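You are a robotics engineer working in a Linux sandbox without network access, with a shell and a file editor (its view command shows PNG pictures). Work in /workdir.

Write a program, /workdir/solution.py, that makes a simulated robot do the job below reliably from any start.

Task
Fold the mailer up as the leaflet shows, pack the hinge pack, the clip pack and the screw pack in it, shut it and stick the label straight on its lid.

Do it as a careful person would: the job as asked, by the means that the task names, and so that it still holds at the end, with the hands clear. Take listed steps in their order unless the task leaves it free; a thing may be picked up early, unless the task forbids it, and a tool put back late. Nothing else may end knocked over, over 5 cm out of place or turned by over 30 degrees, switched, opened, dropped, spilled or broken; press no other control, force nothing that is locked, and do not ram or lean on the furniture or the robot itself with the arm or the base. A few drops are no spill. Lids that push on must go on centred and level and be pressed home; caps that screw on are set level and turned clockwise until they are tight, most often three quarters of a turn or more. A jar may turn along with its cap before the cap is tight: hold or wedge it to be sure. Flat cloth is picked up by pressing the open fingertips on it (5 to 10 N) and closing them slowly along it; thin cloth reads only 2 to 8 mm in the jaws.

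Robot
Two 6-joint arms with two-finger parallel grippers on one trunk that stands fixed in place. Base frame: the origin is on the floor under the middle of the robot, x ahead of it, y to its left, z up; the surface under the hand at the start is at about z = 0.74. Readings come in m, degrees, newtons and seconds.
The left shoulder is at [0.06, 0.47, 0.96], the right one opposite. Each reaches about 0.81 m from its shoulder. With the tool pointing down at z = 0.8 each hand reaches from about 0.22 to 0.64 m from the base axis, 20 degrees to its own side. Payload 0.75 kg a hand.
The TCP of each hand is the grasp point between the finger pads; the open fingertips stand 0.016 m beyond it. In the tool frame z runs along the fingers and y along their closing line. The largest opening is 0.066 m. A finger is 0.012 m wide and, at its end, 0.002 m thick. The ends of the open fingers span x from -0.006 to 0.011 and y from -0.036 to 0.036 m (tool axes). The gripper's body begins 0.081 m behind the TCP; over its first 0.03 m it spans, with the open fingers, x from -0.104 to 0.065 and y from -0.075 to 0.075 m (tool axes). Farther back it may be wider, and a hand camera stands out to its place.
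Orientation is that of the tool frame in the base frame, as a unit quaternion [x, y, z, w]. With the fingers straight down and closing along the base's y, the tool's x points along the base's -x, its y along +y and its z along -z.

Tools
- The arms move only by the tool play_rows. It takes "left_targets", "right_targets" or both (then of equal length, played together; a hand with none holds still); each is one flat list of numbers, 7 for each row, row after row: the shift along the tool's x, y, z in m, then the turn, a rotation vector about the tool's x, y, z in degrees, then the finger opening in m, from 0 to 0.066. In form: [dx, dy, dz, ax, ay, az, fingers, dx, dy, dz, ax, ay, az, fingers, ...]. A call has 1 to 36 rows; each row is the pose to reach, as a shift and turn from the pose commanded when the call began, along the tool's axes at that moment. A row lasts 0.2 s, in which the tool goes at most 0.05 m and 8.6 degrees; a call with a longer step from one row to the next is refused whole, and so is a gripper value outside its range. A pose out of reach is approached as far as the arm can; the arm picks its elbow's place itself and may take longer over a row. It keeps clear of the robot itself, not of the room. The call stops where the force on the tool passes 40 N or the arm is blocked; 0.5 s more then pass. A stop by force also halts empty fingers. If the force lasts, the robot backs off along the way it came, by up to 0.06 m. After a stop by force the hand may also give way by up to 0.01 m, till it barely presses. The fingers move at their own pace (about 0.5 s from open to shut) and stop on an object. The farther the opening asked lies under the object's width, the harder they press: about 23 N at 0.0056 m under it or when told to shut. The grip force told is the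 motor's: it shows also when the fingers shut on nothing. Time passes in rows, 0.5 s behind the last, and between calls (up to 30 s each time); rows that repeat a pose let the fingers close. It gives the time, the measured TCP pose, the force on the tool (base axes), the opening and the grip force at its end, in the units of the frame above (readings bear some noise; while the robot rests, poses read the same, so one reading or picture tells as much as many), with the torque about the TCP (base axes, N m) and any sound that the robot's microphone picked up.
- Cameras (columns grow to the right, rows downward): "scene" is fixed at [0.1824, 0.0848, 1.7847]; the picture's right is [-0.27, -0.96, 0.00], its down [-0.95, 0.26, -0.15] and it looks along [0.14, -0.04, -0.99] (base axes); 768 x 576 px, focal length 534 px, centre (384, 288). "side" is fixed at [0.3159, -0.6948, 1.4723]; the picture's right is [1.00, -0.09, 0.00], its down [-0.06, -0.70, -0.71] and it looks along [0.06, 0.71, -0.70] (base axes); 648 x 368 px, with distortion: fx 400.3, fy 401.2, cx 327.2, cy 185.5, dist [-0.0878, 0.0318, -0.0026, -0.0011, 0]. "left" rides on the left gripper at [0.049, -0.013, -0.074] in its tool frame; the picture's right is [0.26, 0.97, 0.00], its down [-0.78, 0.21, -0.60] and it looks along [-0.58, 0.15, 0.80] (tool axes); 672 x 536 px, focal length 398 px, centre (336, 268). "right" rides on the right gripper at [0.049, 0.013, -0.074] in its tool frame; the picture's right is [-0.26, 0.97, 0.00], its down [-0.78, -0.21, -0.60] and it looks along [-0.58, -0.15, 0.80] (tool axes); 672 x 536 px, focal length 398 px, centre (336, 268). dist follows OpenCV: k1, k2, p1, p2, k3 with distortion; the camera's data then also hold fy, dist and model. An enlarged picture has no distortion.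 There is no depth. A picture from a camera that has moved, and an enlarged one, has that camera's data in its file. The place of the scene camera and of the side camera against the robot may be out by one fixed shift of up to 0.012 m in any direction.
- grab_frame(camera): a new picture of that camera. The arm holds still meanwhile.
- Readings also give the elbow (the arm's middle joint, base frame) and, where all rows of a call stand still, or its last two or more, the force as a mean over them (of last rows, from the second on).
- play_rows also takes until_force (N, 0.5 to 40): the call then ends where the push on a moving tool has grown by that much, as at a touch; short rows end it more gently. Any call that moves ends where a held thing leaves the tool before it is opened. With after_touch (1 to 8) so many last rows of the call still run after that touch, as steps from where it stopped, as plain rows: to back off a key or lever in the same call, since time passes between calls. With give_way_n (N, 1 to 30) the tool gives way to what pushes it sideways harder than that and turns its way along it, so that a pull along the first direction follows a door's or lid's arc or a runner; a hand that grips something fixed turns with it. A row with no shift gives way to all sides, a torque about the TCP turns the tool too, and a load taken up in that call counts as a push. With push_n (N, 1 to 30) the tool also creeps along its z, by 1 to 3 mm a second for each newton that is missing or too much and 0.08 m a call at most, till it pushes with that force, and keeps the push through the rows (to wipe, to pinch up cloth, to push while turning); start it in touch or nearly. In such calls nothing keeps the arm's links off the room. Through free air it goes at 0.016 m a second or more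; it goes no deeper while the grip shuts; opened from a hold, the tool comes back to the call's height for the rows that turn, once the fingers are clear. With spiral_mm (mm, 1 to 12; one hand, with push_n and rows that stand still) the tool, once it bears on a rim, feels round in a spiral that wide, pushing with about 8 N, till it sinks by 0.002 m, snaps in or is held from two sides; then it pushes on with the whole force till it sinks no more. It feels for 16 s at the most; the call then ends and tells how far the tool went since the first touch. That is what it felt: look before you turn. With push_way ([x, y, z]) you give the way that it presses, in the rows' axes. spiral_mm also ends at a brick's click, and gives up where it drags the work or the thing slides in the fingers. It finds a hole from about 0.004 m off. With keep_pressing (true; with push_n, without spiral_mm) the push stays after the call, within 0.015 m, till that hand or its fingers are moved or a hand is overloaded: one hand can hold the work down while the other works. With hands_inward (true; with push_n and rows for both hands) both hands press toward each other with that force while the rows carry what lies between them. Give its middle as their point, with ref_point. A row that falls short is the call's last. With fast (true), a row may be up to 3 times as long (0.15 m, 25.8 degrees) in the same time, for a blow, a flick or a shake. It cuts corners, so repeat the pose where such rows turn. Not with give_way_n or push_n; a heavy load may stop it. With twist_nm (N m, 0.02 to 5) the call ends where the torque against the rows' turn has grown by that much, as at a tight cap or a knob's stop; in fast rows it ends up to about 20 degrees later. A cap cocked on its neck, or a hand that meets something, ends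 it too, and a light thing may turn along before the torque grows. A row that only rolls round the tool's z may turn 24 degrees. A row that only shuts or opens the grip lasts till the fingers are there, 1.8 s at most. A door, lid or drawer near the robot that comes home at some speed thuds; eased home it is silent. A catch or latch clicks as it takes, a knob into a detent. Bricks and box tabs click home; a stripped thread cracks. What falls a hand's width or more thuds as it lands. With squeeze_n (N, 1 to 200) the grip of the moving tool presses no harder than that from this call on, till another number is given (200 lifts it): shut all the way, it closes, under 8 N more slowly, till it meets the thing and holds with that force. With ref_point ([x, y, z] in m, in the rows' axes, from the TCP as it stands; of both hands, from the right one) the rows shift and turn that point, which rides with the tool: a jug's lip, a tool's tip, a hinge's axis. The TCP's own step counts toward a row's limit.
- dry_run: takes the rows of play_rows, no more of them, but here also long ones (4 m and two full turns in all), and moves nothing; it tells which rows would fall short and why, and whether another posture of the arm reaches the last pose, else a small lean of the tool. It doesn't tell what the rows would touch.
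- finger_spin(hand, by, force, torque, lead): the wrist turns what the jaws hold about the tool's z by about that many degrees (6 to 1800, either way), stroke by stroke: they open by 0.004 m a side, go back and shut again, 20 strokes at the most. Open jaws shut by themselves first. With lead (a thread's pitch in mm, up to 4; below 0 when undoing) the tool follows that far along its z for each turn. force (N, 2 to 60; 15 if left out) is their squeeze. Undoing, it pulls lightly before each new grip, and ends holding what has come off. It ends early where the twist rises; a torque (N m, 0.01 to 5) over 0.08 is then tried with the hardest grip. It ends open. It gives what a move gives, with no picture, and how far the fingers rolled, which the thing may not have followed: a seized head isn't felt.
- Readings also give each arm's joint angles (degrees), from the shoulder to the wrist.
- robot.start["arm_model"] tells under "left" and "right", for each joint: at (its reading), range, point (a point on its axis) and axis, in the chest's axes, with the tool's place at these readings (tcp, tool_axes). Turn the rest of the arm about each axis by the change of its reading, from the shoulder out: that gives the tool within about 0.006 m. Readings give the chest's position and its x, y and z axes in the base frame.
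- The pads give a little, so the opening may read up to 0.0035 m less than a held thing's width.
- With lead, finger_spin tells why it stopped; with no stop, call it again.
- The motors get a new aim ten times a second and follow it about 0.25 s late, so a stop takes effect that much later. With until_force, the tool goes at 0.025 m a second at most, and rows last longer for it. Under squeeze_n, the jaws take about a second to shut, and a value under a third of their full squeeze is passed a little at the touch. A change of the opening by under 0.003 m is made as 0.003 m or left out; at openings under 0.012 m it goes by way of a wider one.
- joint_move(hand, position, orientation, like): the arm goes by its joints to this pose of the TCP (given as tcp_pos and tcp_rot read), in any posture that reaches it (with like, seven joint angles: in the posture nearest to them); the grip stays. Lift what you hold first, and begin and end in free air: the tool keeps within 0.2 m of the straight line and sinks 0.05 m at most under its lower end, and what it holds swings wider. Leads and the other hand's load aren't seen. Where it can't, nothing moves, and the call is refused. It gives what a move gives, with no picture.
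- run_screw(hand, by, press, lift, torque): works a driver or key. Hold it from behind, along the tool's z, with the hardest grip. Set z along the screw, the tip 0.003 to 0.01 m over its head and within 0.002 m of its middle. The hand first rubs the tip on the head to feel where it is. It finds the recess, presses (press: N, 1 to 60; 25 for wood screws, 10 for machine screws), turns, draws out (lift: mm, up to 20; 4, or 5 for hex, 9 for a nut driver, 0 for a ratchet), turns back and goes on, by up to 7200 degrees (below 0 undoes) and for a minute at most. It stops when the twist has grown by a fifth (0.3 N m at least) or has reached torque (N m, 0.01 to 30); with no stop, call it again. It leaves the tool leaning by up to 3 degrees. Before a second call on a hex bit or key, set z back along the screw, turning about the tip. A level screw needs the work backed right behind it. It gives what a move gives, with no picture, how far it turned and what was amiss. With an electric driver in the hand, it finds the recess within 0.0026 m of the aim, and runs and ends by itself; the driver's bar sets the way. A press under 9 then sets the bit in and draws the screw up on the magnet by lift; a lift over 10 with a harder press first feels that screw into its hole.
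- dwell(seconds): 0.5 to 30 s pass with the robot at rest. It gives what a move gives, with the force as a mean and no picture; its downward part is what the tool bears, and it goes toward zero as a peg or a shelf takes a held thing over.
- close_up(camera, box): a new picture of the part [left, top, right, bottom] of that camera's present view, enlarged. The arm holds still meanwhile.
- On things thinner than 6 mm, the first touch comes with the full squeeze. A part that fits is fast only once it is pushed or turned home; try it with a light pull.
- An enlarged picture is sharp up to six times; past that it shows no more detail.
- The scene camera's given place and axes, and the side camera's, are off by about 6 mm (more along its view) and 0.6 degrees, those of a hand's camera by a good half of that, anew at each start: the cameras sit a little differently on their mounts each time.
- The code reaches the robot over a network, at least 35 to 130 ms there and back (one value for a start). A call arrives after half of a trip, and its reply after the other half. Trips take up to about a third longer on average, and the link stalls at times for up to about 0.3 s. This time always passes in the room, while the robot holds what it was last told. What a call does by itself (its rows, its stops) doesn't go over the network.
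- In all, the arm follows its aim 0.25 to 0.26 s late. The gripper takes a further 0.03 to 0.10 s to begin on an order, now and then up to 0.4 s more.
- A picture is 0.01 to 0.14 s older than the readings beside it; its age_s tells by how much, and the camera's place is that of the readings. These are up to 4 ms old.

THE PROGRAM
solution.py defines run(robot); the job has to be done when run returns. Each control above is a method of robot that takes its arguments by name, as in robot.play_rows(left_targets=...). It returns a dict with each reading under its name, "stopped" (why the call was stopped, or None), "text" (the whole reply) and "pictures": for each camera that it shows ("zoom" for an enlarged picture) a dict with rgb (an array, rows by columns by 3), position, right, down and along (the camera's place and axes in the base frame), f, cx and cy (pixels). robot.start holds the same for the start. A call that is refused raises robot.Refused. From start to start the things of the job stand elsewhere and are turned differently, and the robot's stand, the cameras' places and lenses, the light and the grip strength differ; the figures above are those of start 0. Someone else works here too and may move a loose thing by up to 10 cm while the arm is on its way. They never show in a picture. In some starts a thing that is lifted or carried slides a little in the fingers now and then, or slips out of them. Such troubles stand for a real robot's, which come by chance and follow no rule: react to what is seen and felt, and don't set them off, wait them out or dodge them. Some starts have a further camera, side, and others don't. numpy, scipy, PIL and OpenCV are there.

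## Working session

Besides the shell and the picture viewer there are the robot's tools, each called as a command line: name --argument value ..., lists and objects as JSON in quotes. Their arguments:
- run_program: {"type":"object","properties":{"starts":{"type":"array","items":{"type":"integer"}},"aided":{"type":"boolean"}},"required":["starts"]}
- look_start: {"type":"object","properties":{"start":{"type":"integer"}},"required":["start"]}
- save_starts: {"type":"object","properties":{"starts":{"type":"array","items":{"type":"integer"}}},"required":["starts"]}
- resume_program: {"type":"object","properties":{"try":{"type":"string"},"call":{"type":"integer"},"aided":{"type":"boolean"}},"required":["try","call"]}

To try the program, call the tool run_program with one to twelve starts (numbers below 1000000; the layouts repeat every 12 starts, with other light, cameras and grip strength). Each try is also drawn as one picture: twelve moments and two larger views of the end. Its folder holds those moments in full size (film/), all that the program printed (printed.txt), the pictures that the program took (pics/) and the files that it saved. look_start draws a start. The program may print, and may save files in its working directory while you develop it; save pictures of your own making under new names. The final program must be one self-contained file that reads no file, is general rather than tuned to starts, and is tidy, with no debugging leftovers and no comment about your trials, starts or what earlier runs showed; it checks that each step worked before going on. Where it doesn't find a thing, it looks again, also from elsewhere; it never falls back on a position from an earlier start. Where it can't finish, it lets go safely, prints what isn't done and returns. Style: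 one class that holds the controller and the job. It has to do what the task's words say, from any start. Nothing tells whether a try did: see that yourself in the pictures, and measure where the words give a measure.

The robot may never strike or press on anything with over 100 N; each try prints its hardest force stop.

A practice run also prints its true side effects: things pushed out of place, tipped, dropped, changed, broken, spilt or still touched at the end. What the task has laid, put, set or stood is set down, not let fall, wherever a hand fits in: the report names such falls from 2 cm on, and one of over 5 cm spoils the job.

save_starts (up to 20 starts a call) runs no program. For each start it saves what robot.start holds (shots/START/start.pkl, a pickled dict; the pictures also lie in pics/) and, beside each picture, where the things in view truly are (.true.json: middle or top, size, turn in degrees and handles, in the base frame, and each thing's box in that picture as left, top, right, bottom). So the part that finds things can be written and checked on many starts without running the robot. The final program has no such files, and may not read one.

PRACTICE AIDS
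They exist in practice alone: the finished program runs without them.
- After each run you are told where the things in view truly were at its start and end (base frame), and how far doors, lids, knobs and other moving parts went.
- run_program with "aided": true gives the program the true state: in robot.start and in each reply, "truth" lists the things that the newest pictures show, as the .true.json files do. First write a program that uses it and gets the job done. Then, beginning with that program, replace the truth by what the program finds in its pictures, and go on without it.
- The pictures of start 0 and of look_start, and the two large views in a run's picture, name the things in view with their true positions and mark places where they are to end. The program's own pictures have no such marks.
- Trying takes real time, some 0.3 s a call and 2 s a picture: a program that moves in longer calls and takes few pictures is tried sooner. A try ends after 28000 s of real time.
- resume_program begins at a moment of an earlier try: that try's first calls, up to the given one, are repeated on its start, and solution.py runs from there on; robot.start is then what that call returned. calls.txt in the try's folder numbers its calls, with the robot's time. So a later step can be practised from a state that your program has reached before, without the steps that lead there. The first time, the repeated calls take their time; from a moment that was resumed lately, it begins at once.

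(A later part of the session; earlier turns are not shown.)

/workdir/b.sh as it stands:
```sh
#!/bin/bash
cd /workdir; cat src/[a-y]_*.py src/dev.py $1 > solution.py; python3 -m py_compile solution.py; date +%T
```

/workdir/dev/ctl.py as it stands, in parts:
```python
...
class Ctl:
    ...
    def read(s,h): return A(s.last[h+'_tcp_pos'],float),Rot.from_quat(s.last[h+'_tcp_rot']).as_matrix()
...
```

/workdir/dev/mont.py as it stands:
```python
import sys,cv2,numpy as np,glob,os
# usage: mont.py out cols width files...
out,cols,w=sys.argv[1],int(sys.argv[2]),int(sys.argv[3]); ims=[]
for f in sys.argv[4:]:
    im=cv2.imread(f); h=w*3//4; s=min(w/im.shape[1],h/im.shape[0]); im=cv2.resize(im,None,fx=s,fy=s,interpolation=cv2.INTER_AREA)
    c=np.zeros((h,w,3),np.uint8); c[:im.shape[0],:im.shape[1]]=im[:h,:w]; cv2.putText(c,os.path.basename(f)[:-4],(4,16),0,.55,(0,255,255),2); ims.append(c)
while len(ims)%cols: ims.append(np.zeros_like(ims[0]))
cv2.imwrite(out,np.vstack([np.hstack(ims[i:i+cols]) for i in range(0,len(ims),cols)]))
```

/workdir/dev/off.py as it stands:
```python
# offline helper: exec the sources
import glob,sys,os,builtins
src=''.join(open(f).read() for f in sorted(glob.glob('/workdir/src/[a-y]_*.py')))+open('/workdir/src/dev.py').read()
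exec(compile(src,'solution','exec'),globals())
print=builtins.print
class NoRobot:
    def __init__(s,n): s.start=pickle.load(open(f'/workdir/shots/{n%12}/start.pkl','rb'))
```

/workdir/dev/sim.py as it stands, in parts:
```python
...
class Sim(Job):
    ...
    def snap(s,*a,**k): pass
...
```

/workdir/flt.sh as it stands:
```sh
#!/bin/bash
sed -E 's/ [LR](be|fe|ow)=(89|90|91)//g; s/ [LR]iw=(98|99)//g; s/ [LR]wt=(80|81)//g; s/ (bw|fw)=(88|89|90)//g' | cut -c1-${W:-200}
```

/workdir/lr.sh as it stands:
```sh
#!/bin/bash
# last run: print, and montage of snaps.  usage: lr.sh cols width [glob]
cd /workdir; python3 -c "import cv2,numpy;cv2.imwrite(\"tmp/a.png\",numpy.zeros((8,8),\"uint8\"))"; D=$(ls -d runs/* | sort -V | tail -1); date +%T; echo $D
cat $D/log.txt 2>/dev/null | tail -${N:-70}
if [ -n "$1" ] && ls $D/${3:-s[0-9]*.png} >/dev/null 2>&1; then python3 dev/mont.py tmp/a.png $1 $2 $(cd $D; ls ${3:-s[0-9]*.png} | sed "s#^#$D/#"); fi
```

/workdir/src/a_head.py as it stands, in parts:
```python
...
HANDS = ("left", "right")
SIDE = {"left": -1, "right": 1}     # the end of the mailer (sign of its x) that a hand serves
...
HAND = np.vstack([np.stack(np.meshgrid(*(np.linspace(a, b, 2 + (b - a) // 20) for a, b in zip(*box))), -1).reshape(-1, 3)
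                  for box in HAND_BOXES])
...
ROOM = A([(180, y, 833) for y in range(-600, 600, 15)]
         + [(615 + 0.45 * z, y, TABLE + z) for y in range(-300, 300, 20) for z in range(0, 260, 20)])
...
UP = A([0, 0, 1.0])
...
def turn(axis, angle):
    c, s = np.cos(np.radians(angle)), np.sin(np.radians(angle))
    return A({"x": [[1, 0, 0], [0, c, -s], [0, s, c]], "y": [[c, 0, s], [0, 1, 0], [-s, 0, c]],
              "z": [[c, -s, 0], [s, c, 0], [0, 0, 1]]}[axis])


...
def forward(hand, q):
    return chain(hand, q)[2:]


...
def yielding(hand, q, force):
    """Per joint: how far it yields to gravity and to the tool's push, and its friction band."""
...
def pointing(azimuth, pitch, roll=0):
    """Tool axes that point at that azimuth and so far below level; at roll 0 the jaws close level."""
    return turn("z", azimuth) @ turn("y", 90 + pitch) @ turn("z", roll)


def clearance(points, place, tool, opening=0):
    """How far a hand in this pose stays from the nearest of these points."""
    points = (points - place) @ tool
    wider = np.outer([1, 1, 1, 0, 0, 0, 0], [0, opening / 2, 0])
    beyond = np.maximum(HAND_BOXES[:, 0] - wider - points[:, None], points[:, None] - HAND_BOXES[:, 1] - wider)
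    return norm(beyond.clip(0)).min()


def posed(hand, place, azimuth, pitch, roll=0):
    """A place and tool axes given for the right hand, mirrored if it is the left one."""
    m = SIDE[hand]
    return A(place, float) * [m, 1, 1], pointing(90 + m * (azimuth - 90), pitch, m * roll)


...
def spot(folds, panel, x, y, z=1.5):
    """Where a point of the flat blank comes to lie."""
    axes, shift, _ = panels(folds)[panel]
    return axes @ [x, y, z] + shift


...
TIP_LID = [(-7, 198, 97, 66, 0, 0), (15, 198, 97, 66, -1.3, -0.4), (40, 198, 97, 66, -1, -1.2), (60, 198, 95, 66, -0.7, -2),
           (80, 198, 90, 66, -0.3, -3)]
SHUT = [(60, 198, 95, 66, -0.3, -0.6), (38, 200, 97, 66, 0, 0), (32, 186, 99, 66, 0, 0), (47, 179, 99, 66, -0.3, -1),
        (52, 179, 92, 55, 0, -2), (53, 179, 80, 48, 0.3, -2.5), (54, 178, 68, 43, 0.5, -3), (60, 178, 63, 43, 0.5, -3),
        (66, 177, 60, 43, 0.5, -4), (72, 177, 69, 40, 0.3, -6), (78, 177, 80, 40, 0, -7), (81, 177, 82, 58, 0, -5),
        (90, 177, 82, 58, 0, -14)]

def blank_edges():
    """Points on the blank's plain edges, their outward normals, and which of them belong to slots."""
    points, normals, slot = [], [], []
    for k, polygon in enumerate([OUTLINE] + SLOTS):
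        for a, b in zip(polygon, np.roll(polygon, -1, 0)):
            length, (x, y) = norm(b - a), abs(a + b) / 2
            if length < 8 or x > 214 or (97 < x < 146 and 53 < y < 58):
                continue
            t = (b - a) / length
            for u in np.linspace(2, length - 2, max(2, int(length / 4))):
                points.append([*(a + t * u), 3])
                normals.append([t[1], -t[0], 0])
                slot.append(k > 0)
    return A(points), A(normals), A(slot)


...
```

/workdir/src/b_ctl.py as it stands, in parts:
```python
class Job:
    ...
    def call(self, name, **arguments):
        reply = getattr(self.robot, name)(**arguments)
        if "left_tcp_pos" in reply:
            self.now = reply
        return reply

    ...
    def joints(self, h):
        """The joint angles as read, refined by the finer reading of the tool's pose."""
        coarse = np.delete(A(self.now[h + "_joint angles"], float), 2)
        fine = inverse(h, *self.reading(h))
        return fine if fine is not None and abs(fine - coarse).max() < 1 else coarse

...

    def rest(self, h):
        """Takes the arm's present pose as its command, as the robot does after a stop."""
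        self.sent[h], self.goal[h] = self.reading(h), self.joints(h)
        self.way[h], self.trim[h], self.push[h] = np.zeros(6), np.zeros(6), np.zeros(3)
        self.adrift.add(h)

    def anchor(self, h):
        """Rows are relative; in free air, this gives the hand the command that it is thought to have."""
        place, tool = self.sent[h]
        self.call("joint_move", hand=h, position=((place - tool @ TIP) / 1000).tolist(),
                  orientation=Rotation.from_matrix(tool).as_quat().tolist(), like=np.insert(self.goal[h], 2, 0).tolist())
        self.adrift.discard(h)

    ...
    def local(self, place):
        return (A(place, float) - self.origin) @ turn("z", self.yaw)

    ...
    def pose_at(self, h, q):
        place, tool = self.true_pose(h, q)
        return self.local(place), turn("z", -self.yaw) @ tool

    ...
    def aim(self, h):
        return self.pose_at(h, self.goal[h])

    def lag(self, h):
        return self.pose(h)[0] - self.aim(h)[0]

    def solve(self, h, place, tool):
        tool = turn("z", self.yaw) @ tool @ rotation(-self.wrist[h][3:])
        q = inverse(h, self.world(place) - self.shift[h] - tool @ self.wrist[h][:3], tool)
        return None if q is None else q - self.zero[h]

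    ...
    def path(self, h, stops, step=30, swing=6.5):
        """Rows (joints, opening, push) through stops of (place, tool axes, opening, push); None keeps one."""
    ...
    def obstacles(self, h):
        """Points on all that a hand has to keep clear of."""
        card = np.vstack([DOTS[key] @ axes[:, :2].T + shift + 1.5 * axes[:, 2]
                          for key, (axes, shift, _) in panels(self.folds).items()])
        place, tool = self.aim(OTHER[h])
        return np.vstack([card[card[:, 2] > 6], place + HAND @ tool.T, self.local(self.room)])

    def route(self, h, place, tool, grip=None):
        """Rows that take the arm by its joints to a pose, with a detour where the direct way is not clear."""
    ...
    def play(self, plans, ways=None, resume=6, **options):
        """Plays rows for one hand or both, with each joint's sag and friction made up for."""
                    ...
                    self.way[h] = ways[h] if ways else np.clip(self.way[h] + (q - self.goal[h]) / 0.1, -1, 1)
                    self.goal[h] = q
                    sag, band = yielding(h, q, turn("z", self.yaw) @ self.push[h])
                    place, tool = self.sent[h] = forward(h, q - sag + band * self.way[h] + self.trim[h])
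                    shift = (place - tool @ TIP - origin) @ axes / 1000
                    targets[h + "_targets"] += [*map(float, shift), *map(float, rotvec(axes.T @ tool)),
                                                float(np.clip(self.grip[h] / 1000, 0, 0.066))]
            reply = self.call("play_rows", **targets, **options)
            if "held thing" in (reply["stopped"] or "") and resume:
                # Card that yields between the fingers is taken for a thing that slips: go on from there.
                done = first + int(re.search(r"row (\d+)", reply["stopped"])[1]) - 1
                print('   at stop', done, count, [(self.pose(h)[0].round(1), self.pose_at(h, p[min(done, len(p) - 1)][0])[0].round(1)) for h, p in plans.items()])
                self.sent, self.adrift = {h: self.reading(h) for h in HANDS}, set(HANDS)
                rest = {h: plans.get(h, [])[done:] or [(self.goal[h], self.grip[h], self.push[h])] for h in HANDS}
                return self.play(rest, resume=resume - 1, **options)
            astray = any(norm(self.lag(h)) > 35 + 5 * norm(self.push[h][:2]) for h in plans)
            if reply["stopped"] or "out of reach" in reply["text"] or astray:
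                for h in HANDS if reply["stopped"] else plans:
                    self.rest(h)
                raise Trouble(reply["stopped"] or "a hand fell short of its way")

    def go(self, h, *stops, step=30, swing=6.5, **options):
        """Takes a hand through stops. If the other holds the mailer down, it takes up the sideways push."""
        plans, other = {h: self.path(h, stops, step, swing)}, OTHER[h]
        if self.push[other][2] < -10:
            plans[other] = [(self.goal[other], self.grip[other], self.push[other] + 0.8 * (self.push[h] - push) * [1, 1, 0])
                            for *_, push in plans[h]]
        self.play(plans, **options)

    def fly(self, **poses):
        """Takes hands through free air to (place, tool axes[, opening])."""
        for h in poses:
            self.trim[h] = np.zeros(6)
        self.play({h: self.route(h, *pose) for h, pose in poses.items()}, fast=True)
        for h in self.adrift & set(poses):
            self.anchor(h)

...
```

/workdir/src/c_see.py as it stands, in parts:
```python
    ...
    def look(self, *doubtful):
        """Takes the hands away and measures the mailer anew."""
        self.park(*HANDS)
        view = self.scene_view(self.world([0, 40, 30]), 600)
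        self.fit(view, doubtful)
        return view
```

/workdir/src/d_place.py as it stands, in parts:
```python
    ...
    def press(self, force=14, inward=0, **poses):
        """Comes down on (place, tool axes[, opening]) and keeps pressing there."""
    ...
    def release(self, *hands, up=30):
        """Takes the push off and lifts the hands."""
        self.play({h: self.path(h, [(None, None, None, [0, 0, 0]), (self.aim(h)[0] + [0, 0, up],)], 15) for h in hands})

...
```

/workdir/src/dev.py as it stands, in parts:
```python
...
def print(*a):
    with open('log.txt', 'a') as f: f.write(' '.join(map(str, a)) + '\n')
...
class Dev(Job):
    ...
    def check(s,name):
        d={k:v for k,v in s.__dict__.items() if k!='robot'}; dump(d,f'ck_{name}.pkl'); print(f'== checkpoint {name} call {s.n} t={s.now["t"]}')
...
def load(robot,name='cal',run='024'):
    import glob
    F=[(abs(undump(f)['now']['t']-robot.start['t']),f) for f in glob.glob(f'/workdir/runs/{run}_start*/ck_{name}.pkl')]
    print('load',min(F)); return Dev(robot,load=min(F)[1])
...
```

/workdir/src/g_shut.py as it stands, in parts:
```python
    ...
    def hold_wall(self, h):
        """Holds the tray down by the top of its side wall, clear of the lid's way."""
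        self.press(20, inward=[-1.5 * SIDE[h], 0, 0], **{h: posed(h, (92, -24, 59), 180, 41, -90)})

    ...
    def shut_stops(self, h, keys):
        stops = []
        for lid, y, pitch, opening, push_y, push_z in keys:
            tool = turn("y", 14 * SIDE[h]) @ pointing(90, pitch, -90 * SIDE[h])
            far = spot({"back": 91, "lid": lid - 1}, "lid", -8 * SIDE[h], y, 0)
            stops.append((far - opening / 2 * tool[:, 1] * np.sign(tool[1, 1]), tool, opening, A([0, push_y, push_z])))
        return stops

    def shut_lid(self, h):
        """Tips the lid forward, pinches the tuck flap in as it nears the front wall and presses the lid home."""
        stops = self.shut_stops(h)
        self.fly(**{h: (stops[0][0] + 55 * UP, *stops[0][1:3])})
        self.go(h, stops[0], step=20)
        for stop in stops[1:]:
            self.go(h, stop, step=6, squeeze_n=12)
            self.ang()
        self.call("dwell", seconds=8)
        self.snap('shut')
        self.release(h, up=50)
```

View /workdir/runs/074_start4/film.png

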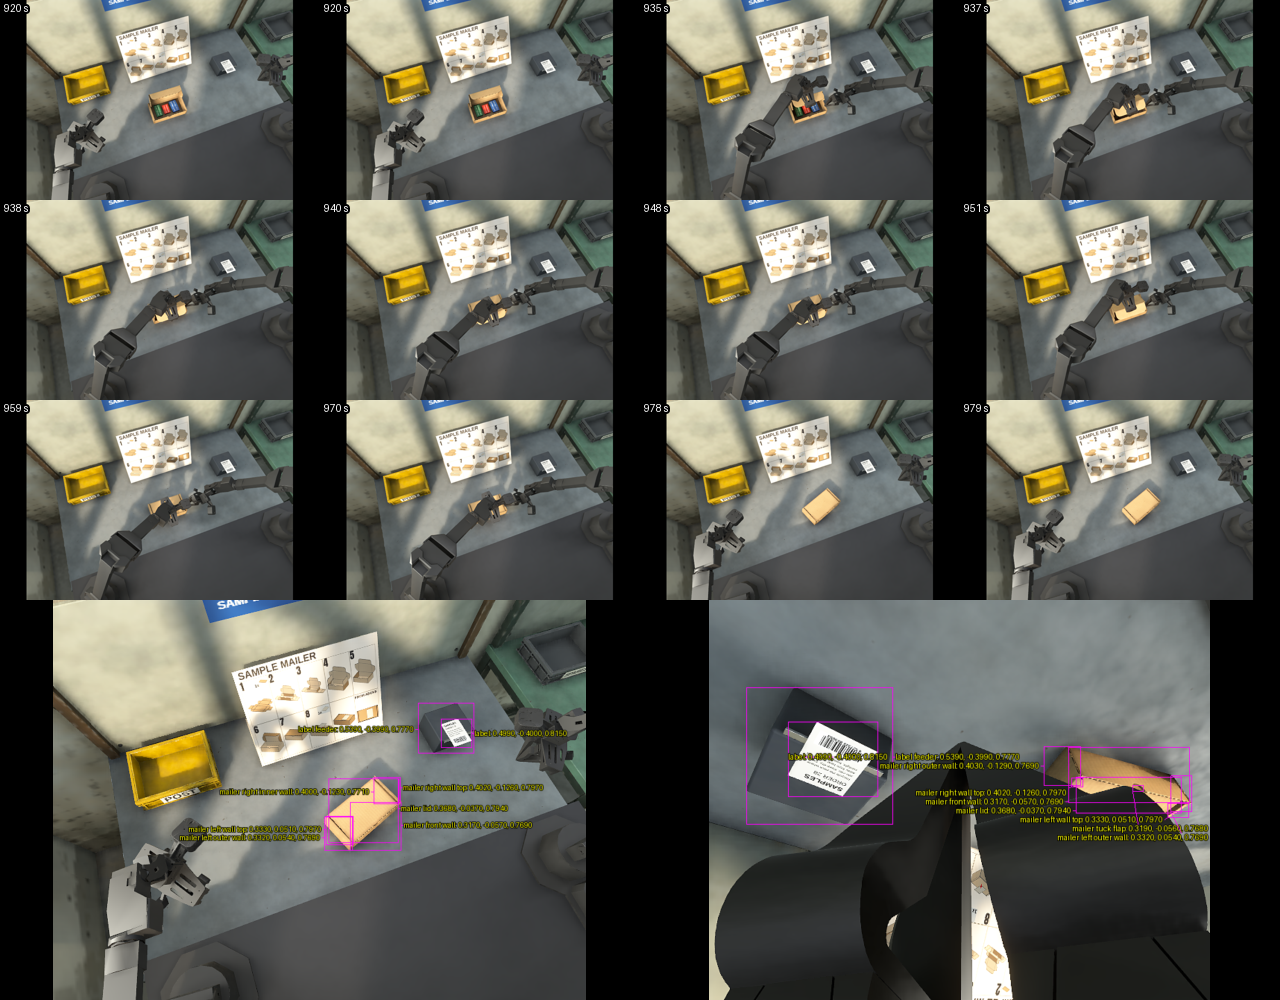

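```bash
cd /workdir; cat dev/geo.py | head -50; cat > tmp/r1.py <<'E'
import sys; sys.path.insert(0,'/workdir/dev')
src=''.join(open(f).read() for f in sorted(__import__('glob').glob('/workdir/src/[a-y]_*.py')))+open('/workdir/src/dev.py').read()
exec(src)
import builtins; print=builtins.print
j=Dev(None,load='/workdir/runs/074_start4/ck_tipped.pkl')
st=j.shut_stops('left',SHUT)[-1]
j.goal['left']=j.solve('left',st[0]+[0,0,50],st[1]); j.grip['left']=58
p,t=j.aim('right'); j.goal['right']=j.solve('right',p+[0,0,40],t)
j.folds.update(lid=90,tuck=88)
for h in HANDS:
    rows=j.route(h,j.local([300, -400 * SIDE[h], j.table + 230]),pointing(55 * SIDE[h] - j.yaw, 75))
    pts=j.obstacles(h)
    print(h,j.goal[h].round())
    for q,g,_ in rows:
        pl,tl=j.pose_at(h,q); print('  ',q.round(),pl.round(),round(clearance(pts,pl,tl,g)))
E
python3 tmp/r1.py
```

```text
exec(open('/workdir/dev/off.py').read())
from scipy.spatial import cKDTree
HAND_HULL=HAND
from functools import lru_cache
def boxpts(x,y,z,d=7):
    g=[np.linspace(a,b,max(2,int(abs(b-a)/d)+1)) for a,b in (x,y,z)]
    P=np.stack(np.meshgrid(*g,indexing='ij'),-1); m=np.ones(P.shape[:3],bool); m[1:-1,1:-1,1:-1]=False
    return P[m]
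BODY={'rail':boxpts((-35,20),(-76,76),(-97,-125)),'cam':boxpts((30,64),(-24,24),(-82,-112)),'d405':np.vstack([boxpts((-104,-60),(-22,22),(-97,-150)),boxpts((-115,-30),(-22,22),(-125,-160))]),
      'body':boxpts((-38,38),(-32,32),(-125,-250),10)}
@lru_cache(None)
def cloud(op):
    c=Job.finger_points(op,np.r_[0,1.5,3:90:3]); c[...,1]=c[...,1].clip(-op/2-36,op/2+36); c[...,0]=c[...,0].clip(-32,20)
    P=[];L=[]
    for k,nm in ((0,'f-'),(1,'f+')):
        for u in (0,.25,.5,.75,1):
            for v in (0,.25,.5,.75,1):
                if u in (0,1) or v in (0,1):
                    p=(c[:,k,0,0]*(1-u)+c[:,k,1,0]*u)*(1-v)+(c[:,k,0,1]*(1-u)+c[:,k,1,1]*u)*v
                    P.append(p); L+=[f'{nm}{-z:.0f}' for z in p[:,2]]
    for n,p in BODY.items(): P.append(p); L+=[n]*len(p)
    return np.vstack(P),A(L)
def polydist(p,poly):
    a=poly; b=np.roll(poly,-1,0); d=b-a; ok=norm(d)>1e-6; a,d,b=a[ok],d[ok],b[ok]
    r=p[:,None]-a; t=((r*d).sum(-1)/(d*d).sum(-1)).clip(0,1); dist=norm(r-t[...,None]*d).min(1)
    cross=((a[:,1]>p[:,None,1])!=(b[:,1]>p[:,None,1]))&(p[:,None,0]<a[:,0]+d[:,0]*(p[:,None,1]-a[:,1])/(d[:,1]+1e-12))
    return np.where(cross.sum(1)%2==1,0,dist)
def nm(k): return k if isinstance(k,str) else k[0].replace(' ear','E')+'LR'[k[1]>0]
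def clear(j,h,place,tool,op,folds,skip=6,other=None,lim=14):
    """clearances below lim; finger points within skip of the tip ignored"""
    P,L=cloud(round(op)); keep=-P[:,2]>=skip; L=L[keep]; P=P[keep]@tool.T+place; out={}
    def note(n,d):
        i=d.argmin()
        if d[i]<lim: out[n]=(round(float(d[i]),1),str(L[i]))
    for k,(ax,sh,poly) in panels(folds).items():
        q=(P-sh)@ax; near=abs(q[:,2]-1.5)<lim+2
        if ax[2,2]>.9999 and abs(sh[2])<.01: continue
        d=np.full(len(P),99.)
        if near.any(): d[near]=np.hypot(polydist(q[near,:2],poly),q[near,2]-1.5)-1.5
        note(nm(k),d)
    note('table',P[:,2]+np.where(np.char.startswith(L,'f'),lim-1,-3))
    W=j.world(P)
    note('stand',np.hypot((W[:,0]-180).clip(0),(W[:,2]-833).clip(0)))
    note('leaflet',(615+(W[:,2]-740)*.45-W[:,0])*.9+(abs(W[:,1])-260).clip(0))
    note('feeder',np.sqrt((W[:,1]+266).clip(0)**2+(W[:,2]-818).clip(0)**2+(325-W[:,0]).clip(0)**2))
    note('packs',np.hypot((175-W[:,1]).clip(0),(W[:,2]-757).clip(0))+2)
    if other is not None:
        Q=cloud(round(other[2]))[0]@other[1].T+other[0]; note('hand',cKDTree(Q).query(P)[0]-15)
    q=j.solve(h,A(place,float),tool)
    if q is None: out['REACH']=(-99,'')
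left [ 58.  28.  90.  -1.  46. -32.]
   [ 54.  25.  93.  -0.  47. -33.] [-17. -30. 119.] 45
   [ 48.  18.  98.   1.  50. -36.] [-71. -12. 146.] 81
   [ 42.  11. 103.   2.  52. -38.] [-126.   -3.  170.] 111
   [ 36.   4. 108.   4.  55. -40.] [-179.   -3.  190.] 145
   [ 29.  -2. 113.   5.  57. -42.] [-228.  -12.  206.] 184
   [ 23.  -9. 118.   6.  60. -44.] [-273.  -28.  218.] 188
   [ 17. -16. 124.   8.  62. -47.] [-312.  -51.  226.] 179
   [ 10. -23. 129.   9.  65. -49.] [-344.  -77.  230.] 166
   [  7. -26. 131.  10.  66. -50.] [-357.  -92.  230.] 159
right [ 42.  25. 113.  87.  31. 149.]
   [ 41.  24. 113.  85.  32. 142.] [ 99. -22. 108.] 27
   [ 38.  20. 114.  80.  34. 130.] [114. -18. 125.] 44
   [ 36.  17. 116.  76.  36. 117.] [130. -15. 141.] 52
   [ 34.  14. 117.  71.  38. 104.] [148. -13. 155.] 65
   [ 32.  11. 118.  67.  41.  91.] [167. -13. 168.] 79
   [ 30.   7. 119.  62.  43.  79.] [187. -14. 178.] 96
   [ 27.   4. 120.  58.  45.  66.] [208. -15. 188.] 112
   [ 25.   1. 121.  53.  47.  53.] [230. -17. 196.] 129
   [ 23.  -2. 122.  48.  49.  40.] [252. -20. 202.] 148
   [ 21.  -5. 124.  44.  51.  28.] [276. -24. 208.] 171
   [ 19.  -9. 125.  39.  53.  15.] [300. -28. 213.] 190
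   [ 16. -12. 126.  35.  55.   2.] [325. -33. 216.] 189
   [ 14. -15. 127.  30.  57. -11.] [351. -39. 220.] 188
   [ 12. -18. 128.  26.  59. -23.] [377. -45. 223.] 185
   [ 10. -22. 129.  21.  61. -36.] [403. -53. 226.] 180
   [  8. -25. 130.  17.  63. -49.] [429. -61. 228.] 175
   [  7. -26. 131.  14.  64. -55.] [443. -65. 230.] 173
```

```bash
cd /workdir; python3 - <<'E'
import re
p='src/b_ctl.py'; s=open(p).read()
old=s[s.index('            if "held thing" in'):s.index('            astray = any')]
new='''            if "held thing" in (reply["stopped"] or "") and resume:
                # Card that yields between the fingers is taken for a thing that slips: go on from there.
                done = first + int(re.search(r"row (\\d+)", reply["stopped"])[1]) - 1
                for h in HANDS:
                    self.stopped(h)
                rest = {h: plans.get(h, [])[done:] or [(self.goal[h], self.grip[h], self.push[h])] for h in HANDS}
                return self.play(rest, resume=resume - 1, **options)
'''
s=s.replace(old,new)
old=s[s.index('    def rest(self, h):'):s.index('    def anchor(self, h):')]
new='''    def stopped(self, h):
        """After a stop the robot commands the pose that it measured; an arm that rests on nothing has sagged since."""
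        q = self.joints(h)
        self.sent[h] = forward(h, q - (self.push[h][2] > -10) * yielding(h, q, np.zeros(3))[0])
        self.adrift.add(h)

    def rest(self, h):
        """Takes the arm's present pose as its aim."""
        self.stopped(h)
        self.goal[h], self.way[h], self.trim[h], self.push[h] = self.joints(h), np.zeros(6), np.zeros(6), np.zeros(3)

'''
s=s.replace(old,new)
open(p,'w').write(s)
p='src/a_head.py'; s=open(p).read()
open(p,'w').write(s)
p='src/b_ctl.py'; s=open(p).read()
s=s.replace("""        for h in HANDS:
            self.rest(h)
        self.scene""","""        for h in HANDS:
            self.push[h] = np.zeros(3)
            self.rest(h)
        self.scene""")
open(p,'w').write(s)
p='src/g_shut.py'; s=open(p).read()
s=s[:s.index('    def shut_lid(self, h):')]+'''    def shut_lid(self, h):
        """Tips the lid forward, pinches the tuck flap in as it nears the front wall and presses the lid home."""
        if self.folds["lid"] < 35:
            stops = self.shut_stops(h, TIP_LID)
            self.fly(**{h: (stops[0][0] + 55 * UP, *stops[0][1:3])})
            self.go(h, stops[0], step=20)
            self.go(h, *stops[1:], step=8)
            self.call("dwell", seconds=8)
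        stops = self.shut_stops(h, SHUT)
        self.go(h, *stops[:3], step=12)
        self.ang('rest')
        self.go(h, *stops[3:7], step=5, squeeze_n=20)
        self.ang()
        self.go(h, stops[7], step=5)
        self.ang()
        self.go(h, stops[8], step=5)
        self.ang()
        self.go(h, *stops[9:11], step=5)
        self.go(h, *stops[11:], step=5)
        self.call("dwell", seconds=8)
        self.ang('shut')
        self.release(h, up=50)
        self.folds.update(lid=90.0, tuck=88.0)

'''
open(p,'w').write(s)
E
cat > dev/e31.py <<'E'
def main(robot):
    j=load(robot,'wingR','070'); s=self=j; h='left'
    j.hold_wall('right'); j.trace=1
    j.shut_lid('left'); j.ang('let go')
    j.go('right',(None,None,None,0*UP)); j.ang()
    j.go('right',(j.aim('right')[0]+[5,0,20],)); j.snap('up',cams=('right','side'))
    j.go('right',(j.aim('right')[0]+[15,0,20],)); j.ang()
    j.look(); j.snap('end',cams=('side',)); j.check('shut')
E
./b.sh dev/e31.py
```

```text
10:40:40
```

resume_program --try "070_start4" --call 604 --aided true

```text
start 4: the program ran to its end; ended at 975 s after 34 calls; force stops 0; side effects: none; picture: runs/075_start4/film.png
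truly, at the start (base frame, m): mailer middle [0.445, 0.052, 0.741], turned 132.0 degrees; hinge pack middle [0.326, 0.297, 0.748], turned 48.0 degrees; mailer inside top [0.442, 0.049, 0.743], turned 132.0 degrees; clip pack middle [0.466, 0.257, 0.748], turned -32.0 degrees; screw pack middle [0.52, 0.369, 0.748], turned -151.0 degrees; label middle [0.499, -0.4, 0.815], turned -89.0 degrees; mailer right inner wall middle [0.32, 0.191, 0.741], turned to 0.0 degrees (shut 90.0, open 0.0); mailer right wall top middle [0.34, 0.169, 0.741], turned to 0.0 degrees (shut 90.0, open 0.0); mailer lid middle [0.324, -0.056, 0.741], turned to -0.0 degrees (shut 90.0, open 0.0); mailer right outer wall middle [0.361, 0.146, 0.741], turned to -0.0 degrees (shut 90.0, open 0.0); mailer back wall middle [0.384, -0.002, 0.741], turned to -0.0 degrees (shut 90.0, open 0.0); mailer right front ear middle [0.425, 0.194, 0.741], turned to -0.0 degrees (shut 90.0, open 0.0); mailer left lid wing middle [0.395, -0.136, 0.741], turned to 0.0 degrees (shut 90.0, open 0.0); mailer tuck flap middle [0.268, -0.107, 0.741], turned to -0.0 degrees (shut 90.0, open 0.0); mailer left back ear middle [0.464, -0.09, 0.741], turned to 0.0 degrees (shut 90.0, open 0.0); mailer right lid wing middle [0.252, 0.023, 0.741], turned to 0.0 degrees (shut 90.0, open 0.0)
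truly, at the end (base frame, m): mailer middle [0.251, -0.151, 0.84], turned 71.0 degrees; hinge pack middle [0.254, -0.163, 0.842], turned 161.0 degrees; mailer inside top [0.247, -0.152, 0.84], turned 71.0 degrees; clip pack middle [0.261, -0.167, 0.767], turned -20.0 degrees; screw pack middle [0.268, -0.169, 0.803], turned -20.0 degrees; label middle [0.499, -0.4, 0.815], turned -89.0 degrees; mailer tuck flap middle [0.262, -0.275, 0.841], turned to 57.9 degrees (shut 90.0, open 0.0); mailer right lid wing middle [0.228, -0.22, 0.928], turned to 89.2 degrees (shut 90.0, open 0.0); mailer right wall top middle [0.233, -0.203, 0.935], turned to 82.3 degrees (shut 90.0, open 0.0); mailer right outer wall middle [0.242, -0.177, 0.938], turned to 89.5 degrees (shut 90.0, open 0.0); mailer right inner wall middle [0.242, -0.178, 0.931], turned to 96.9 degrees (shut 90.0, open 0.0); mailer lid middle [0.21, -0.23, 0.84], turned to 50.3 degrees (shut 90.0, open 0.0); mailer front wall middle [0.293, -0.195, 0.84], turned to 90.4 degrees (shut 90.0, open 0.0); mailer back wall middle [0.191, -0.16, 0.84], turned to 90.7 degrees (shut 90.0, open 0.0); mailer left lid wing middle [0.227, -0.221, 0.752], turned to 87.6 degrees (shut 90.0, open 0.0); label feeder middle [0.539, -0.399, 0.777], turned -89.0 degrees
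truly, parts that move: mailer right inner wall turns from 90 (shut) to 0 (open) degrees: 0 at the start, 0 to 97.2 on the way, 96.9 at the end; mailer right wall top turns from 90 (shut) to 0 (open) degrees: 0 at the start, 0 to 95.1 on the way, 82.3 at the end; mailer lid turns from 90 (shut) to 0 (open) degrees: -0 at the start, -1.4 to 86.8 on the way, 50.3 at the end; mailer right outer wall turns from 90 (shut) to 0 (open) degrees: -0 at the start, -0 to 90.2 on the way, 89.5 at the end; mailer back wall turns from 90 (shut) to 0 (open) degrees: -0 at the start, -0 to 91.4 on the way, 90.7 at the end; mailer right front ear turns from 90 (shut) to 0 (open) degrees: -0 at the start, -0 to -0 on the way, -0 at the end; mailer left lid wing turns from 90 (shut) to 0 (open) degrees: 0 at the start, 0 to 88.7 on the way, 87.6 at the end; mailer tuck flap turns from 90 (shut) to 0 (open) degrees: -0 at the start, -0 to 94.6 on the way, 57.9 at the end
```

```bash
cd /workdir; N=90 ./lr.sh 2 640 | ./flt.sh
```

```text
10:42:53
runs/075_start4
load (0.10000000000002274, '/workdir/runs/070_start4/ck_wingR.pkl')
   611 t=931.6 l p=[  9.3  29.7 147.5] e=[ 2.3 -2.9 -1.1] F=[0. 0. 0.] op=66 | r p=[ 91.5 -24.4  55.3] e=[-0.5 -0.4  0. ] F=[ -1.5   0.  -20. ] op=0
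   612 t=936.0 l p=[  8.1 -66.7  76.3] e=[0.1 0.7 2.9] F=[ 0.  -0.3 -3. ] op=66 | r p=[ 91.7 -24.4  55.4] e=[-0.3 -0.4  0.1] F=[ -1.5   0.2 -20. ] op=0
   614 t=946.9 l p=[  6.6 -19.6 126.6] e=[-0.1 -0.6 -1. ] F=[0. 0. 0.] op=66 | r p=[ 91.5 -24.3  55.3] e=[-0.5 -0.3  0. ] F=[ -1.5   0.  -20. ] op=0
  ## rest box [-5.  2.  1.] 1 tilt 0  bw=91 Llidwing=88 lid=47 Riw=85 Rlidwing=89 Rwt=95 tuckflap=66
   616 t=949.8 l p=[  8.5 -29.1  85.9] e=[-1.5 -7.3 -4.6] F=[ 0.   0.5 -3. ] op=44 | r p=[ 91.3 -24.3  55.3] e=[-0.7 -0.3  0. ] F=[ -1.5  -0.4 -20. ] op=0
  ##  box [-5.  2.  1.] 1 tilt 0  Llidwing=88 lid=65 Rwt=95 tuckflap=95
   618 t=950.8 l p=[  9.2 -32.6  77.7] e=[-1.1 -7.5 -5.1] F=[ 0.   0.5 -3. ] op=44 | r p=[ 91.6 -24.2  55.3] e=[-0.4 -0.2 -0. ] F=[ -1.5  -0.4 -20. ] op=0
  ##  box [-5.  2.  1.] 1 tilt 0  fw=91 Llidwing=88 lid=71 Rwt=95 tuckflap=91
   620 t=952.4 l p=[ 12.5 -37.3  69.8] e=[  1.9 -10.2  -5.3] F=[ 0.   0.5 -4. ] op=43 | r p=[ 91.5 -24.2  55.3] e=[-0.5 -0.2  0. ] F=[ -1.5  -0.4 -20. ] op=0
  ##  box [-5.  2.  1.] 1 tilt 0  bw=91 fw=91 Llidwing=88 lid=73 Rwt=95 tuckflap=90
   622 t=953.8 l p=[  6.9 -40.3  60.9] e=[-1.9 -7.4 -7.8] F=[ 0.  0. -7.] op=40 | r p=[ 91.4 -24.3  55.3] e=[-0.6 -0.3  0. ] F=[ -1.5   0.  -20. ] op=0
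   623 t=955.6 l p=[  5.9 -41.9  57.3] e=[-3.1  1.8  3.2] F=[  0.   0. -14.] op=59 | r p=[ 91.6 -24.1  55.2] e=[-0.4 -0.1 -0.1] F=[ -1.5   0.  -20. ] op=0
  ## shut box [-5.  2.  1.] 1 tilt 0  bw=91 fw=91 Llidwing=89 lid=87 Rwt=95 tuckflap=38
   626 t=966.4 l p=[  8.6 -44.9 103.6] e=[-0.3 -1.2 -0.4] F=[0. 0. 0.] op=58 | r p=[ 91.4 -24.3  55.3] e=[-0.6 -0.3  0. ] F=[ -1.5   0.  -20. ] op=0
  ## let go box [-5.  2.  1.] 1 tilt 0  bw=91 fw=91 Llidwing=88 lid=56 Rwt=95 tuckflap=56
   628 t=968.2 r p=[ 88.  -24.9  56.4] e=[-4.  -0.9  1.1] F=[0. 0. 0.] op=0
  ##  box [-7.  6.  1.] -2 tilt 0  bw=91 fw=91 Llidwing=88 lid=55 Rwt=94 tuckflap=56
   630 t=969.0 r p=[ 95.9 -25.6  72.6] e=[-1.1 -1.6 -2.7] F=[0. 0. 0.] op=0
  ## up box [ 6.  5. 10.] -2 tilt 5  bw=91 fw=91 Llidwing=88 lid=59 Riw=86 Rlidwing=89 Rwt=94 tuckflap=57
   633 t=970.1 r p=[111.7 -26.3  93. ] e=[-0.3 -2.3 -2.3] F=[0. 0. 0.] op=0
  ##  box [29.  4. 21.] -2 tilt 11  bw=91 fw=91 Llidwing=88 lid=62 Riw=86 Rlidwing=89 Rwt=93 tuckflap=57
  ## look box [ 195. -122.  100.] 163 tilt 90  bw=91 Llidwing=88 Lwt=82 lid=50 Riw=97 Rlidwing=89 Rwt=82 tuckflap=58
     fit 0.0 [379.8  40.1] -91.9 front=91(90) back=88(91) lid=90(50) tuck=88(58) frontEL=89 frontER=90 backEL=89 backER=90 wingL=96(88) wingR=96(89) outerL=90 outerR=90(90) topL=90(82) topR=90(82) inn
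  ## end box [ 195. -122.  100.] 163 tilt 90  bw=91 Llidwing=88 Lwt=82 lid=50 Riw=97 Rlidwing=89 Rwt=82 tuckflap=58
== checkpoint shut call 638 t=974.2
```

View /workdir/tmp/a.png

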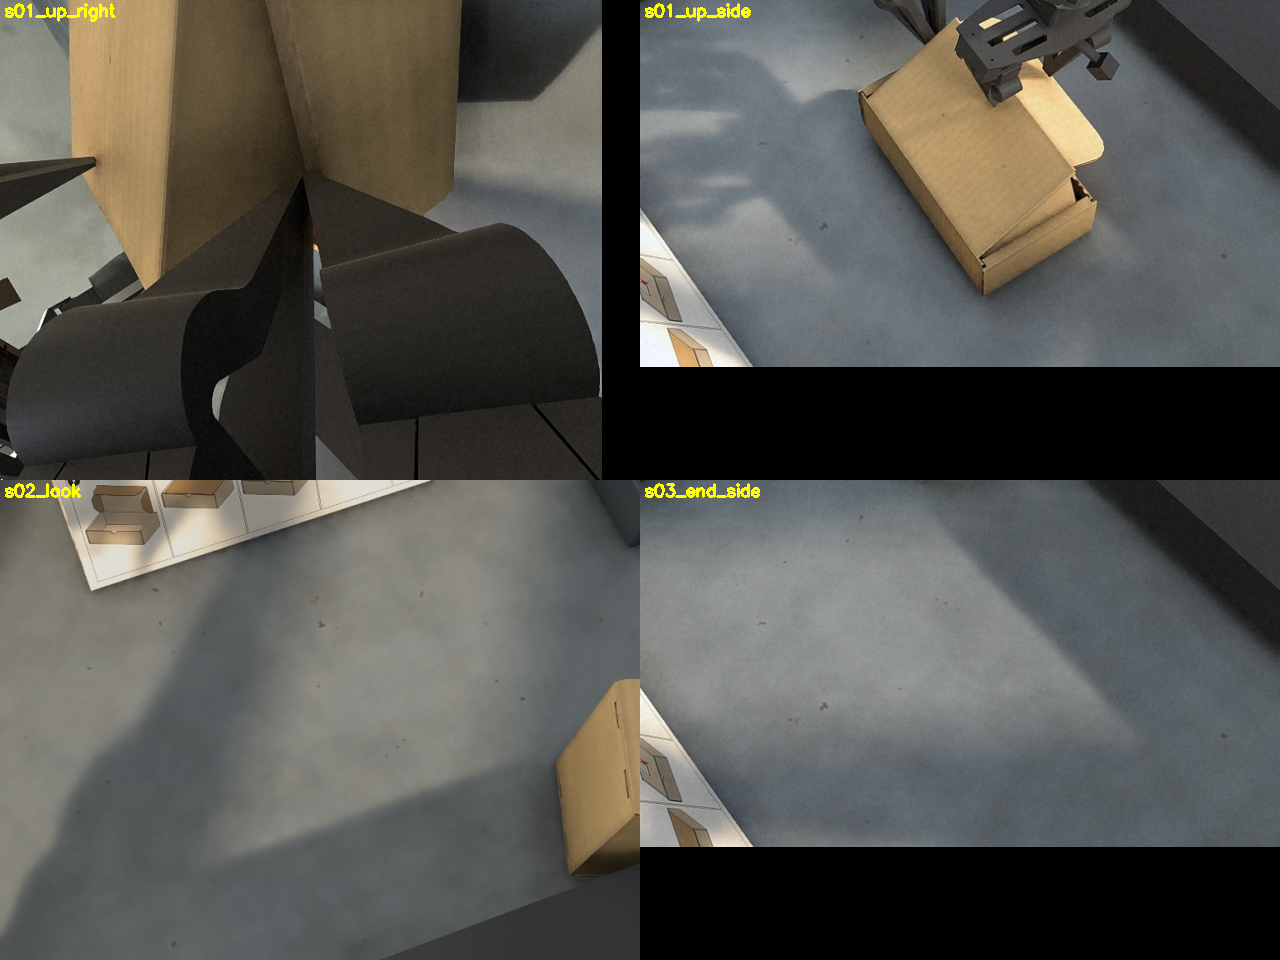

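```bash
cd /workdir; python3 - <<'E'
p='src/a_head.py'; s=open(p).read()
old=s[s.index('SHUT = [(60'):s.index('def blank_edges')]
new='''STRADDLE = [(60, 198, 95, 66, -0.3, -0.6), (38, 200, 99, 66, 0, 0), (32, 184, 103, 66, 0, 0), (46, 176, 102, 66, -0.2, -0.3)]
PRESS_LID = [(74, 176, 66, 41, 0.3, -6), (79, 176, 80, 41, 0, -7), (82, 176, 82, 58, 0, -5), (90, 176, 82, 58, 0, -14)]


'''
s=s.replace(old,new); open(p,'w').write(s)
p='src/g_shut.py'; s=open(p).read()
s=s[:s.index('    def shut_lid(self, h):')]+'''    def pinch_stop(self, h, lid, tuck, lean=0):
        """The stop at which the fingertips hold lid and tuck flap at these angles."""
        folds = {"back": 91, "lid": lid - 1, "tuck": tuck}
        _, y, z = spot(folds, "lid", 0, 176, 0) - spot(folds, "tuck", 0, 252, 0)
        pitch = 90 - np.degrees(np.arctan2(z, y)) + lean
        return self.shut_stops(h, [(lid, 176, pitch, min(66, np.hypot(y, z)), -0.2, -0.3 - (lid - 46) / 12)])[0]

    def shut_lid(self, h):
        """Tips the lid forward, pinches the tuck flap in as it nears the front wall and presses the lid home."""
        if self.folds["lid"] < 35:
            stops = self.shut_stops(h, TIP_LID)
            self.fly(**{h: (stops[0][0] + 55 * UP, *stops[0][1:3])})
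            self.go(h, stops[0], step=20)
            self.go(h, *stops[1:], step=8)
            self.call("dwell", seconds=8)
        self.go(h, *self.shut_stops(h, STRADDLE), step=12)
        self.ang('rest'); self.check('tipped')
        for tuck in (72, 82, 91, 100, 108, 115, 122):
            place, tool, opening, push = self.pinch_stop(h, 47, tuck)
            self.go(h, (place, tool, None, push), (place, tool, opening), squeeze_n=20)
            self.ang((tuck, round(opening)))
        lean = 0
        for lid, tuck in ((54, 122), (61, 122), (66, 120), (70, 116)):
            ahead = self.lag(h) @ turn("x", lid) @ [0, -1, 0]
            print('ahead', ahead)
            self.go(h, self.pinch_stop(h, lid, tuck, lean), step=5)
            self.ang((lid, tuck))
        stops = self.shut_stops(h, PRESS_LID)
        self.go(h, *stops[:2], step=5)
        self.ang()
        self.go(h, *stops[2:], step=5)
        self.call("dwell", seconds=8)
        self.ang('shut')
        self.release(h, up=50)
        self.folds.update(lid=90.0, tuck=88.0)

'''
s=s.replace('self.press(20, inward=[-1.5 * SIDE[h], 0, 0], **{h: posed(h, (92, -24, 59), 180, 41, -90)})','self.press(16, inward=[-1.2 * SIDE[h], 0, 0], **{h: posed(h, (93, -24, 58), 180, 41, -90)})')
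open(p,'w').write(s)
E
cat > dev/e31.py <<'E'
def main(robot):
    j=load(robot,'wingR','070'); s=self=j; h='left'
    j.hold_wall('right'); j.trace=1
    j.snap('held',cams=('side',),at=(93,-24,58),size=120)
    j.shut_lid('left'); j.ang('let go')
    j.snap('held2',cams=('side','right'),at=(93,-24,58),size=120)
    j.go('right',(None,None,None,0*UP),(None,None,10),(None,)); j.ang()
    j.go('right',(j.aim('right')[0]+[5,0,20],)); j.snap('up',cams=('side',),at=(93,-24,58),size=120)
    j.go('right',(j.aim('right')[0]+[15,0,20],)); j.ang()
    j.look(); j.snap('end',cams=('side',)); j.check('shut')
E
cat > tmp/r1.py <<'E'
src=''.join(open(f).read() for f in sorted(__import__('glob').glob('/workdir/src/[a-y]_*.py')))+open('/workdir/src/dev.py').read()
exec(src)
import builtins; print=builtins.print
j=Dev(None,load='/workdir/runs/074_start4/ck_tipped.pkl')
h='left'
for lid,tuck in [(47,t) for t in (66,72, 82, 91, 100, 108, 115, 122)]+[(54, 122), (61, 122), (66, 120), (70, 116)]:
    p,t,o,f=j.pinch_stop(h,lid,tuck); q=j.solve(h,p,t)
    pr,tr=j.aim('right')
    print(lid,tuck,p.round(1),round(np.degrees(np.arctan2(-t[2,2],t[1,2]))),round(o,1),f,None if q is None else q.round(), round(clearance(pr+HAND@tr.T,p,t,o)), round(clearance(j.local(ROOM),p,t,o)))
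E
python3 tmp/r1.py; ./b.sh dev/e31.py
```

```text
47 66 [  6.8 -27.2 108.3] 99 65.4 [ 0.   -0.2  -0.38] [ 50.  37.  74.  15.  66. -48.] 49 130
47 72 [  7.2 -26.4 106.5] 96 63.3 [ 0.   -0.2  -0.38] [ 51.  35.  77.  13.  62. -46.] 48 129
47 82 [  7.9 -24.6 103.7] 91 59.3 [ 0.   -0.2  -0.38] [ 52.  33.  81.   9.  56. -43.] 47 124
47 91 [  8.5 -22.6 101.4] 86 55.4 [ 0.   -0.2  -0.38] [ 54.  32.  84.   5.  51. -39.] 44 121
47 100 [  8.9 -20.2  99.5] 81 51.2 [ 0.   -0.2  -0.38] [ 55.  31.  87.  -1.  47. -34.] 39 119
47 108 [  9.3 -17.9  98.2] 77 47.1 [ 0.   -0.2  -0.38] [ 57.  30.  89.  -7.  43. -29.] 36 115
47 115 [  9.5 -15.7  97.2] 73 43.4 [ 0.   -0.2  -0.38] [ 58.  29.  91. -12.  40. -23.] 33 109
47 122 [  9.7 -13.4  96.6] 69 39.5 [ 0.   -0.2  -0.38] [ 59.  29.  93. -19.  37. -16.] 30 102
54 122 [ 10.2 -17.8  88.2] 62 39.5 [ 0.   -0.2  -0.97] [ 63.  29.  97. -36.  33.   1.] 23 81
61 122 [ 10.7 -21.1  79.4] 55 39.5 [ 0.   -0.2  -1.55] [ 66.  31. 100. -54.  33.  21.] 19 61
66 120 [ 11.1 -23.5  72.9] 51 40.6 [ 0.   -0.2  -1.97] [ 68.  32. 101. -64.  34.  32.] 18 47
70 116 [ 11.4 -25.8  67.4] 49 42.9 [ 0.  -0.2 -2.3] [ 69.  33. 102. -68.  35.  37.] 19 39
10:44:37
```

resume_program --try "070_start4" --call 604 --aided true

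```text
start 4: the program ran to its end; ended at 984 s after 52 calls; force stops 0; side effects: none; picture: runs/076_start4/film.png
truly, at the start (base frame, m): mailer middle [0.445, 0.052, 0.741], turned 132.0 degrees; hinge pack middle [0.326, 0.297, 0.748], turned 48.0 degrees; mailer inside top [0.442, 0.049, 0.743], turned 132.0 degrees; clip pack middle [0.466, 0.257, 0.748], turned -32.0 degrees; screw pack middle [0.52, 0.369, 0.748], turned -151.0 degrees; label middle [0.499, -0.4, 0.815], turned -89.0 degrees; mailer right inner wall middle [0.32, 0.191, 0.741], turned to 0.0 degrees (shut 90.0, open 0.0); mailer right wall top middle [0.34, 0.169, 0.741], turned to 0.0 degrees (shut 90.0, open 0.0); mailer lid middle [0.324, -0.056, 0.741], turned to -0.0 degrees (shut 90.0, open 0.0); mailer right outer wall middle [0.361, 0.146, 0.741], turned to -0.0 degrees (shut 90.0, open 0.0); mailer back wall middle [0.384, -0.002, 0.741], turned to -0.0 degrees (shut 90.0, open 0.0); mailer right front ear middle [0.425, 0.194, 0.741], turned to -0.0 degrees (shut 90.0, open 0.0); mailer left lid wing middle [0.395, -0.136, 0.741], turned to 0.0 degrees (shut 90.0, open 0.0); mailer tuck flap middle [0.268, -0.107, 0.741], turned to -0.0 degrees (shut 90.0, open 0.0); mailer left back ear middle [0.464, -0.09, 0.741], turned to 0.0 degrees (shut 90.0, open 0.0); mailer right lid wing middle [0.252, 0.023, 0.741], turned to 0.0 degrees (shut 90.0, open 0.0)
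truly, at the end (base frame, m): mailer middle [0.381, 0.046, 0.741], turned -90.0 degrees; mailer inside top [0.385, 0.046, 0.743], turned -90.0 degrees; clip pack middle [0.389, 0.098, 0.751], turned -179.0 degrees; screw pack middle [0.384, 0.049, 0.751], turned 180.0 degrees; label middle [0.499, -0.4, 0.815], turned -89.0 degrees; label feeder middle [0.539, -0.399, 0.777], turned -89.0 degrees; mailer left wall top middle [0.381, 0.141, 0.797], turned to 80.8 degrees (shut 90.0, open 0.0); mailer left outer wall middle [0.381, 0.144, 0.769], turned to 89.6 degrees (shut 90.0, open 0.0); mailer left inner wall middle [0.381, 0.137, 0.771], turned to 98.4 degrees (shut 90.0, open 0.0); mailer left lid wing middle [0.381, 0.133, 0.774], turned to 88.9 degrees (shut 90.0, open 0.0); mailer right wall top middle [0.38, -0.049, 0.797], turned to 86.3 degrees (shut 90.0, open 0.0); mailer right outer wall middle [0.38, -0.053, 0.769], turned to 89.5 degrees (shut 90.0, open 0.0); mailer lid middle [0.381, 0.046, 0.794], turned to 91.4 degrees (shut 90.0, open 0.0); mailer front wall middle [0.326, 0.046, 0.769], turned to 89.3 degrees (shut 90.0, open 0.0); mailer right inner wall middle [0.38, -0.046, 0.77], turned to 92.9 degrees (shut 90.0, open 0.0); mailer tuck flap middle [0.329, 0.046, 0.768], turned to 88.1 degrees (shut 90.0, open 0.0)
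truly, parts that move: mailer right inner wall turns from 90 (shut) to 0 (open) degrees: 0 at the start, 0 to 97.2 on the way, 92.9 at the end; mailer right wall top turns from 90 (shut) to 0 (open) degrees: 0 at the start, 0 to 86.3 on the way, 86.3 at the end; mailer lid turns from 90 (shut) to 0 (open) degrees: -0 at the start, -1.4 to 91.4 on the way, 91.4 at the end; mailer right outer wall turns from 90 (shut) to 0 (open) degrees: -0 at the start, -0 to 89.8 on the way, 89.5 at the end; mailer back wall turns from 90 (shut) to 0 (open) degrees: -0 at the start, -0 to 91.4 on the way, 91.1 at the end; mailer right front ear turns from 90 (shut) to 0 (open) degrees: -0 at the start, -0 to 89.6 on the way, 89.5 at the end; mailer left lid wing turns from 90 (shut) to 0 (open) degrees: 0 at the start, 0 to 88.9 on the way, 88.9 at the end; mailer tuck flap turns from 90 (shut) to 0 (open) degrees: -0 at the start, -0 to 113.3 on the way, 88.1 at the end
```

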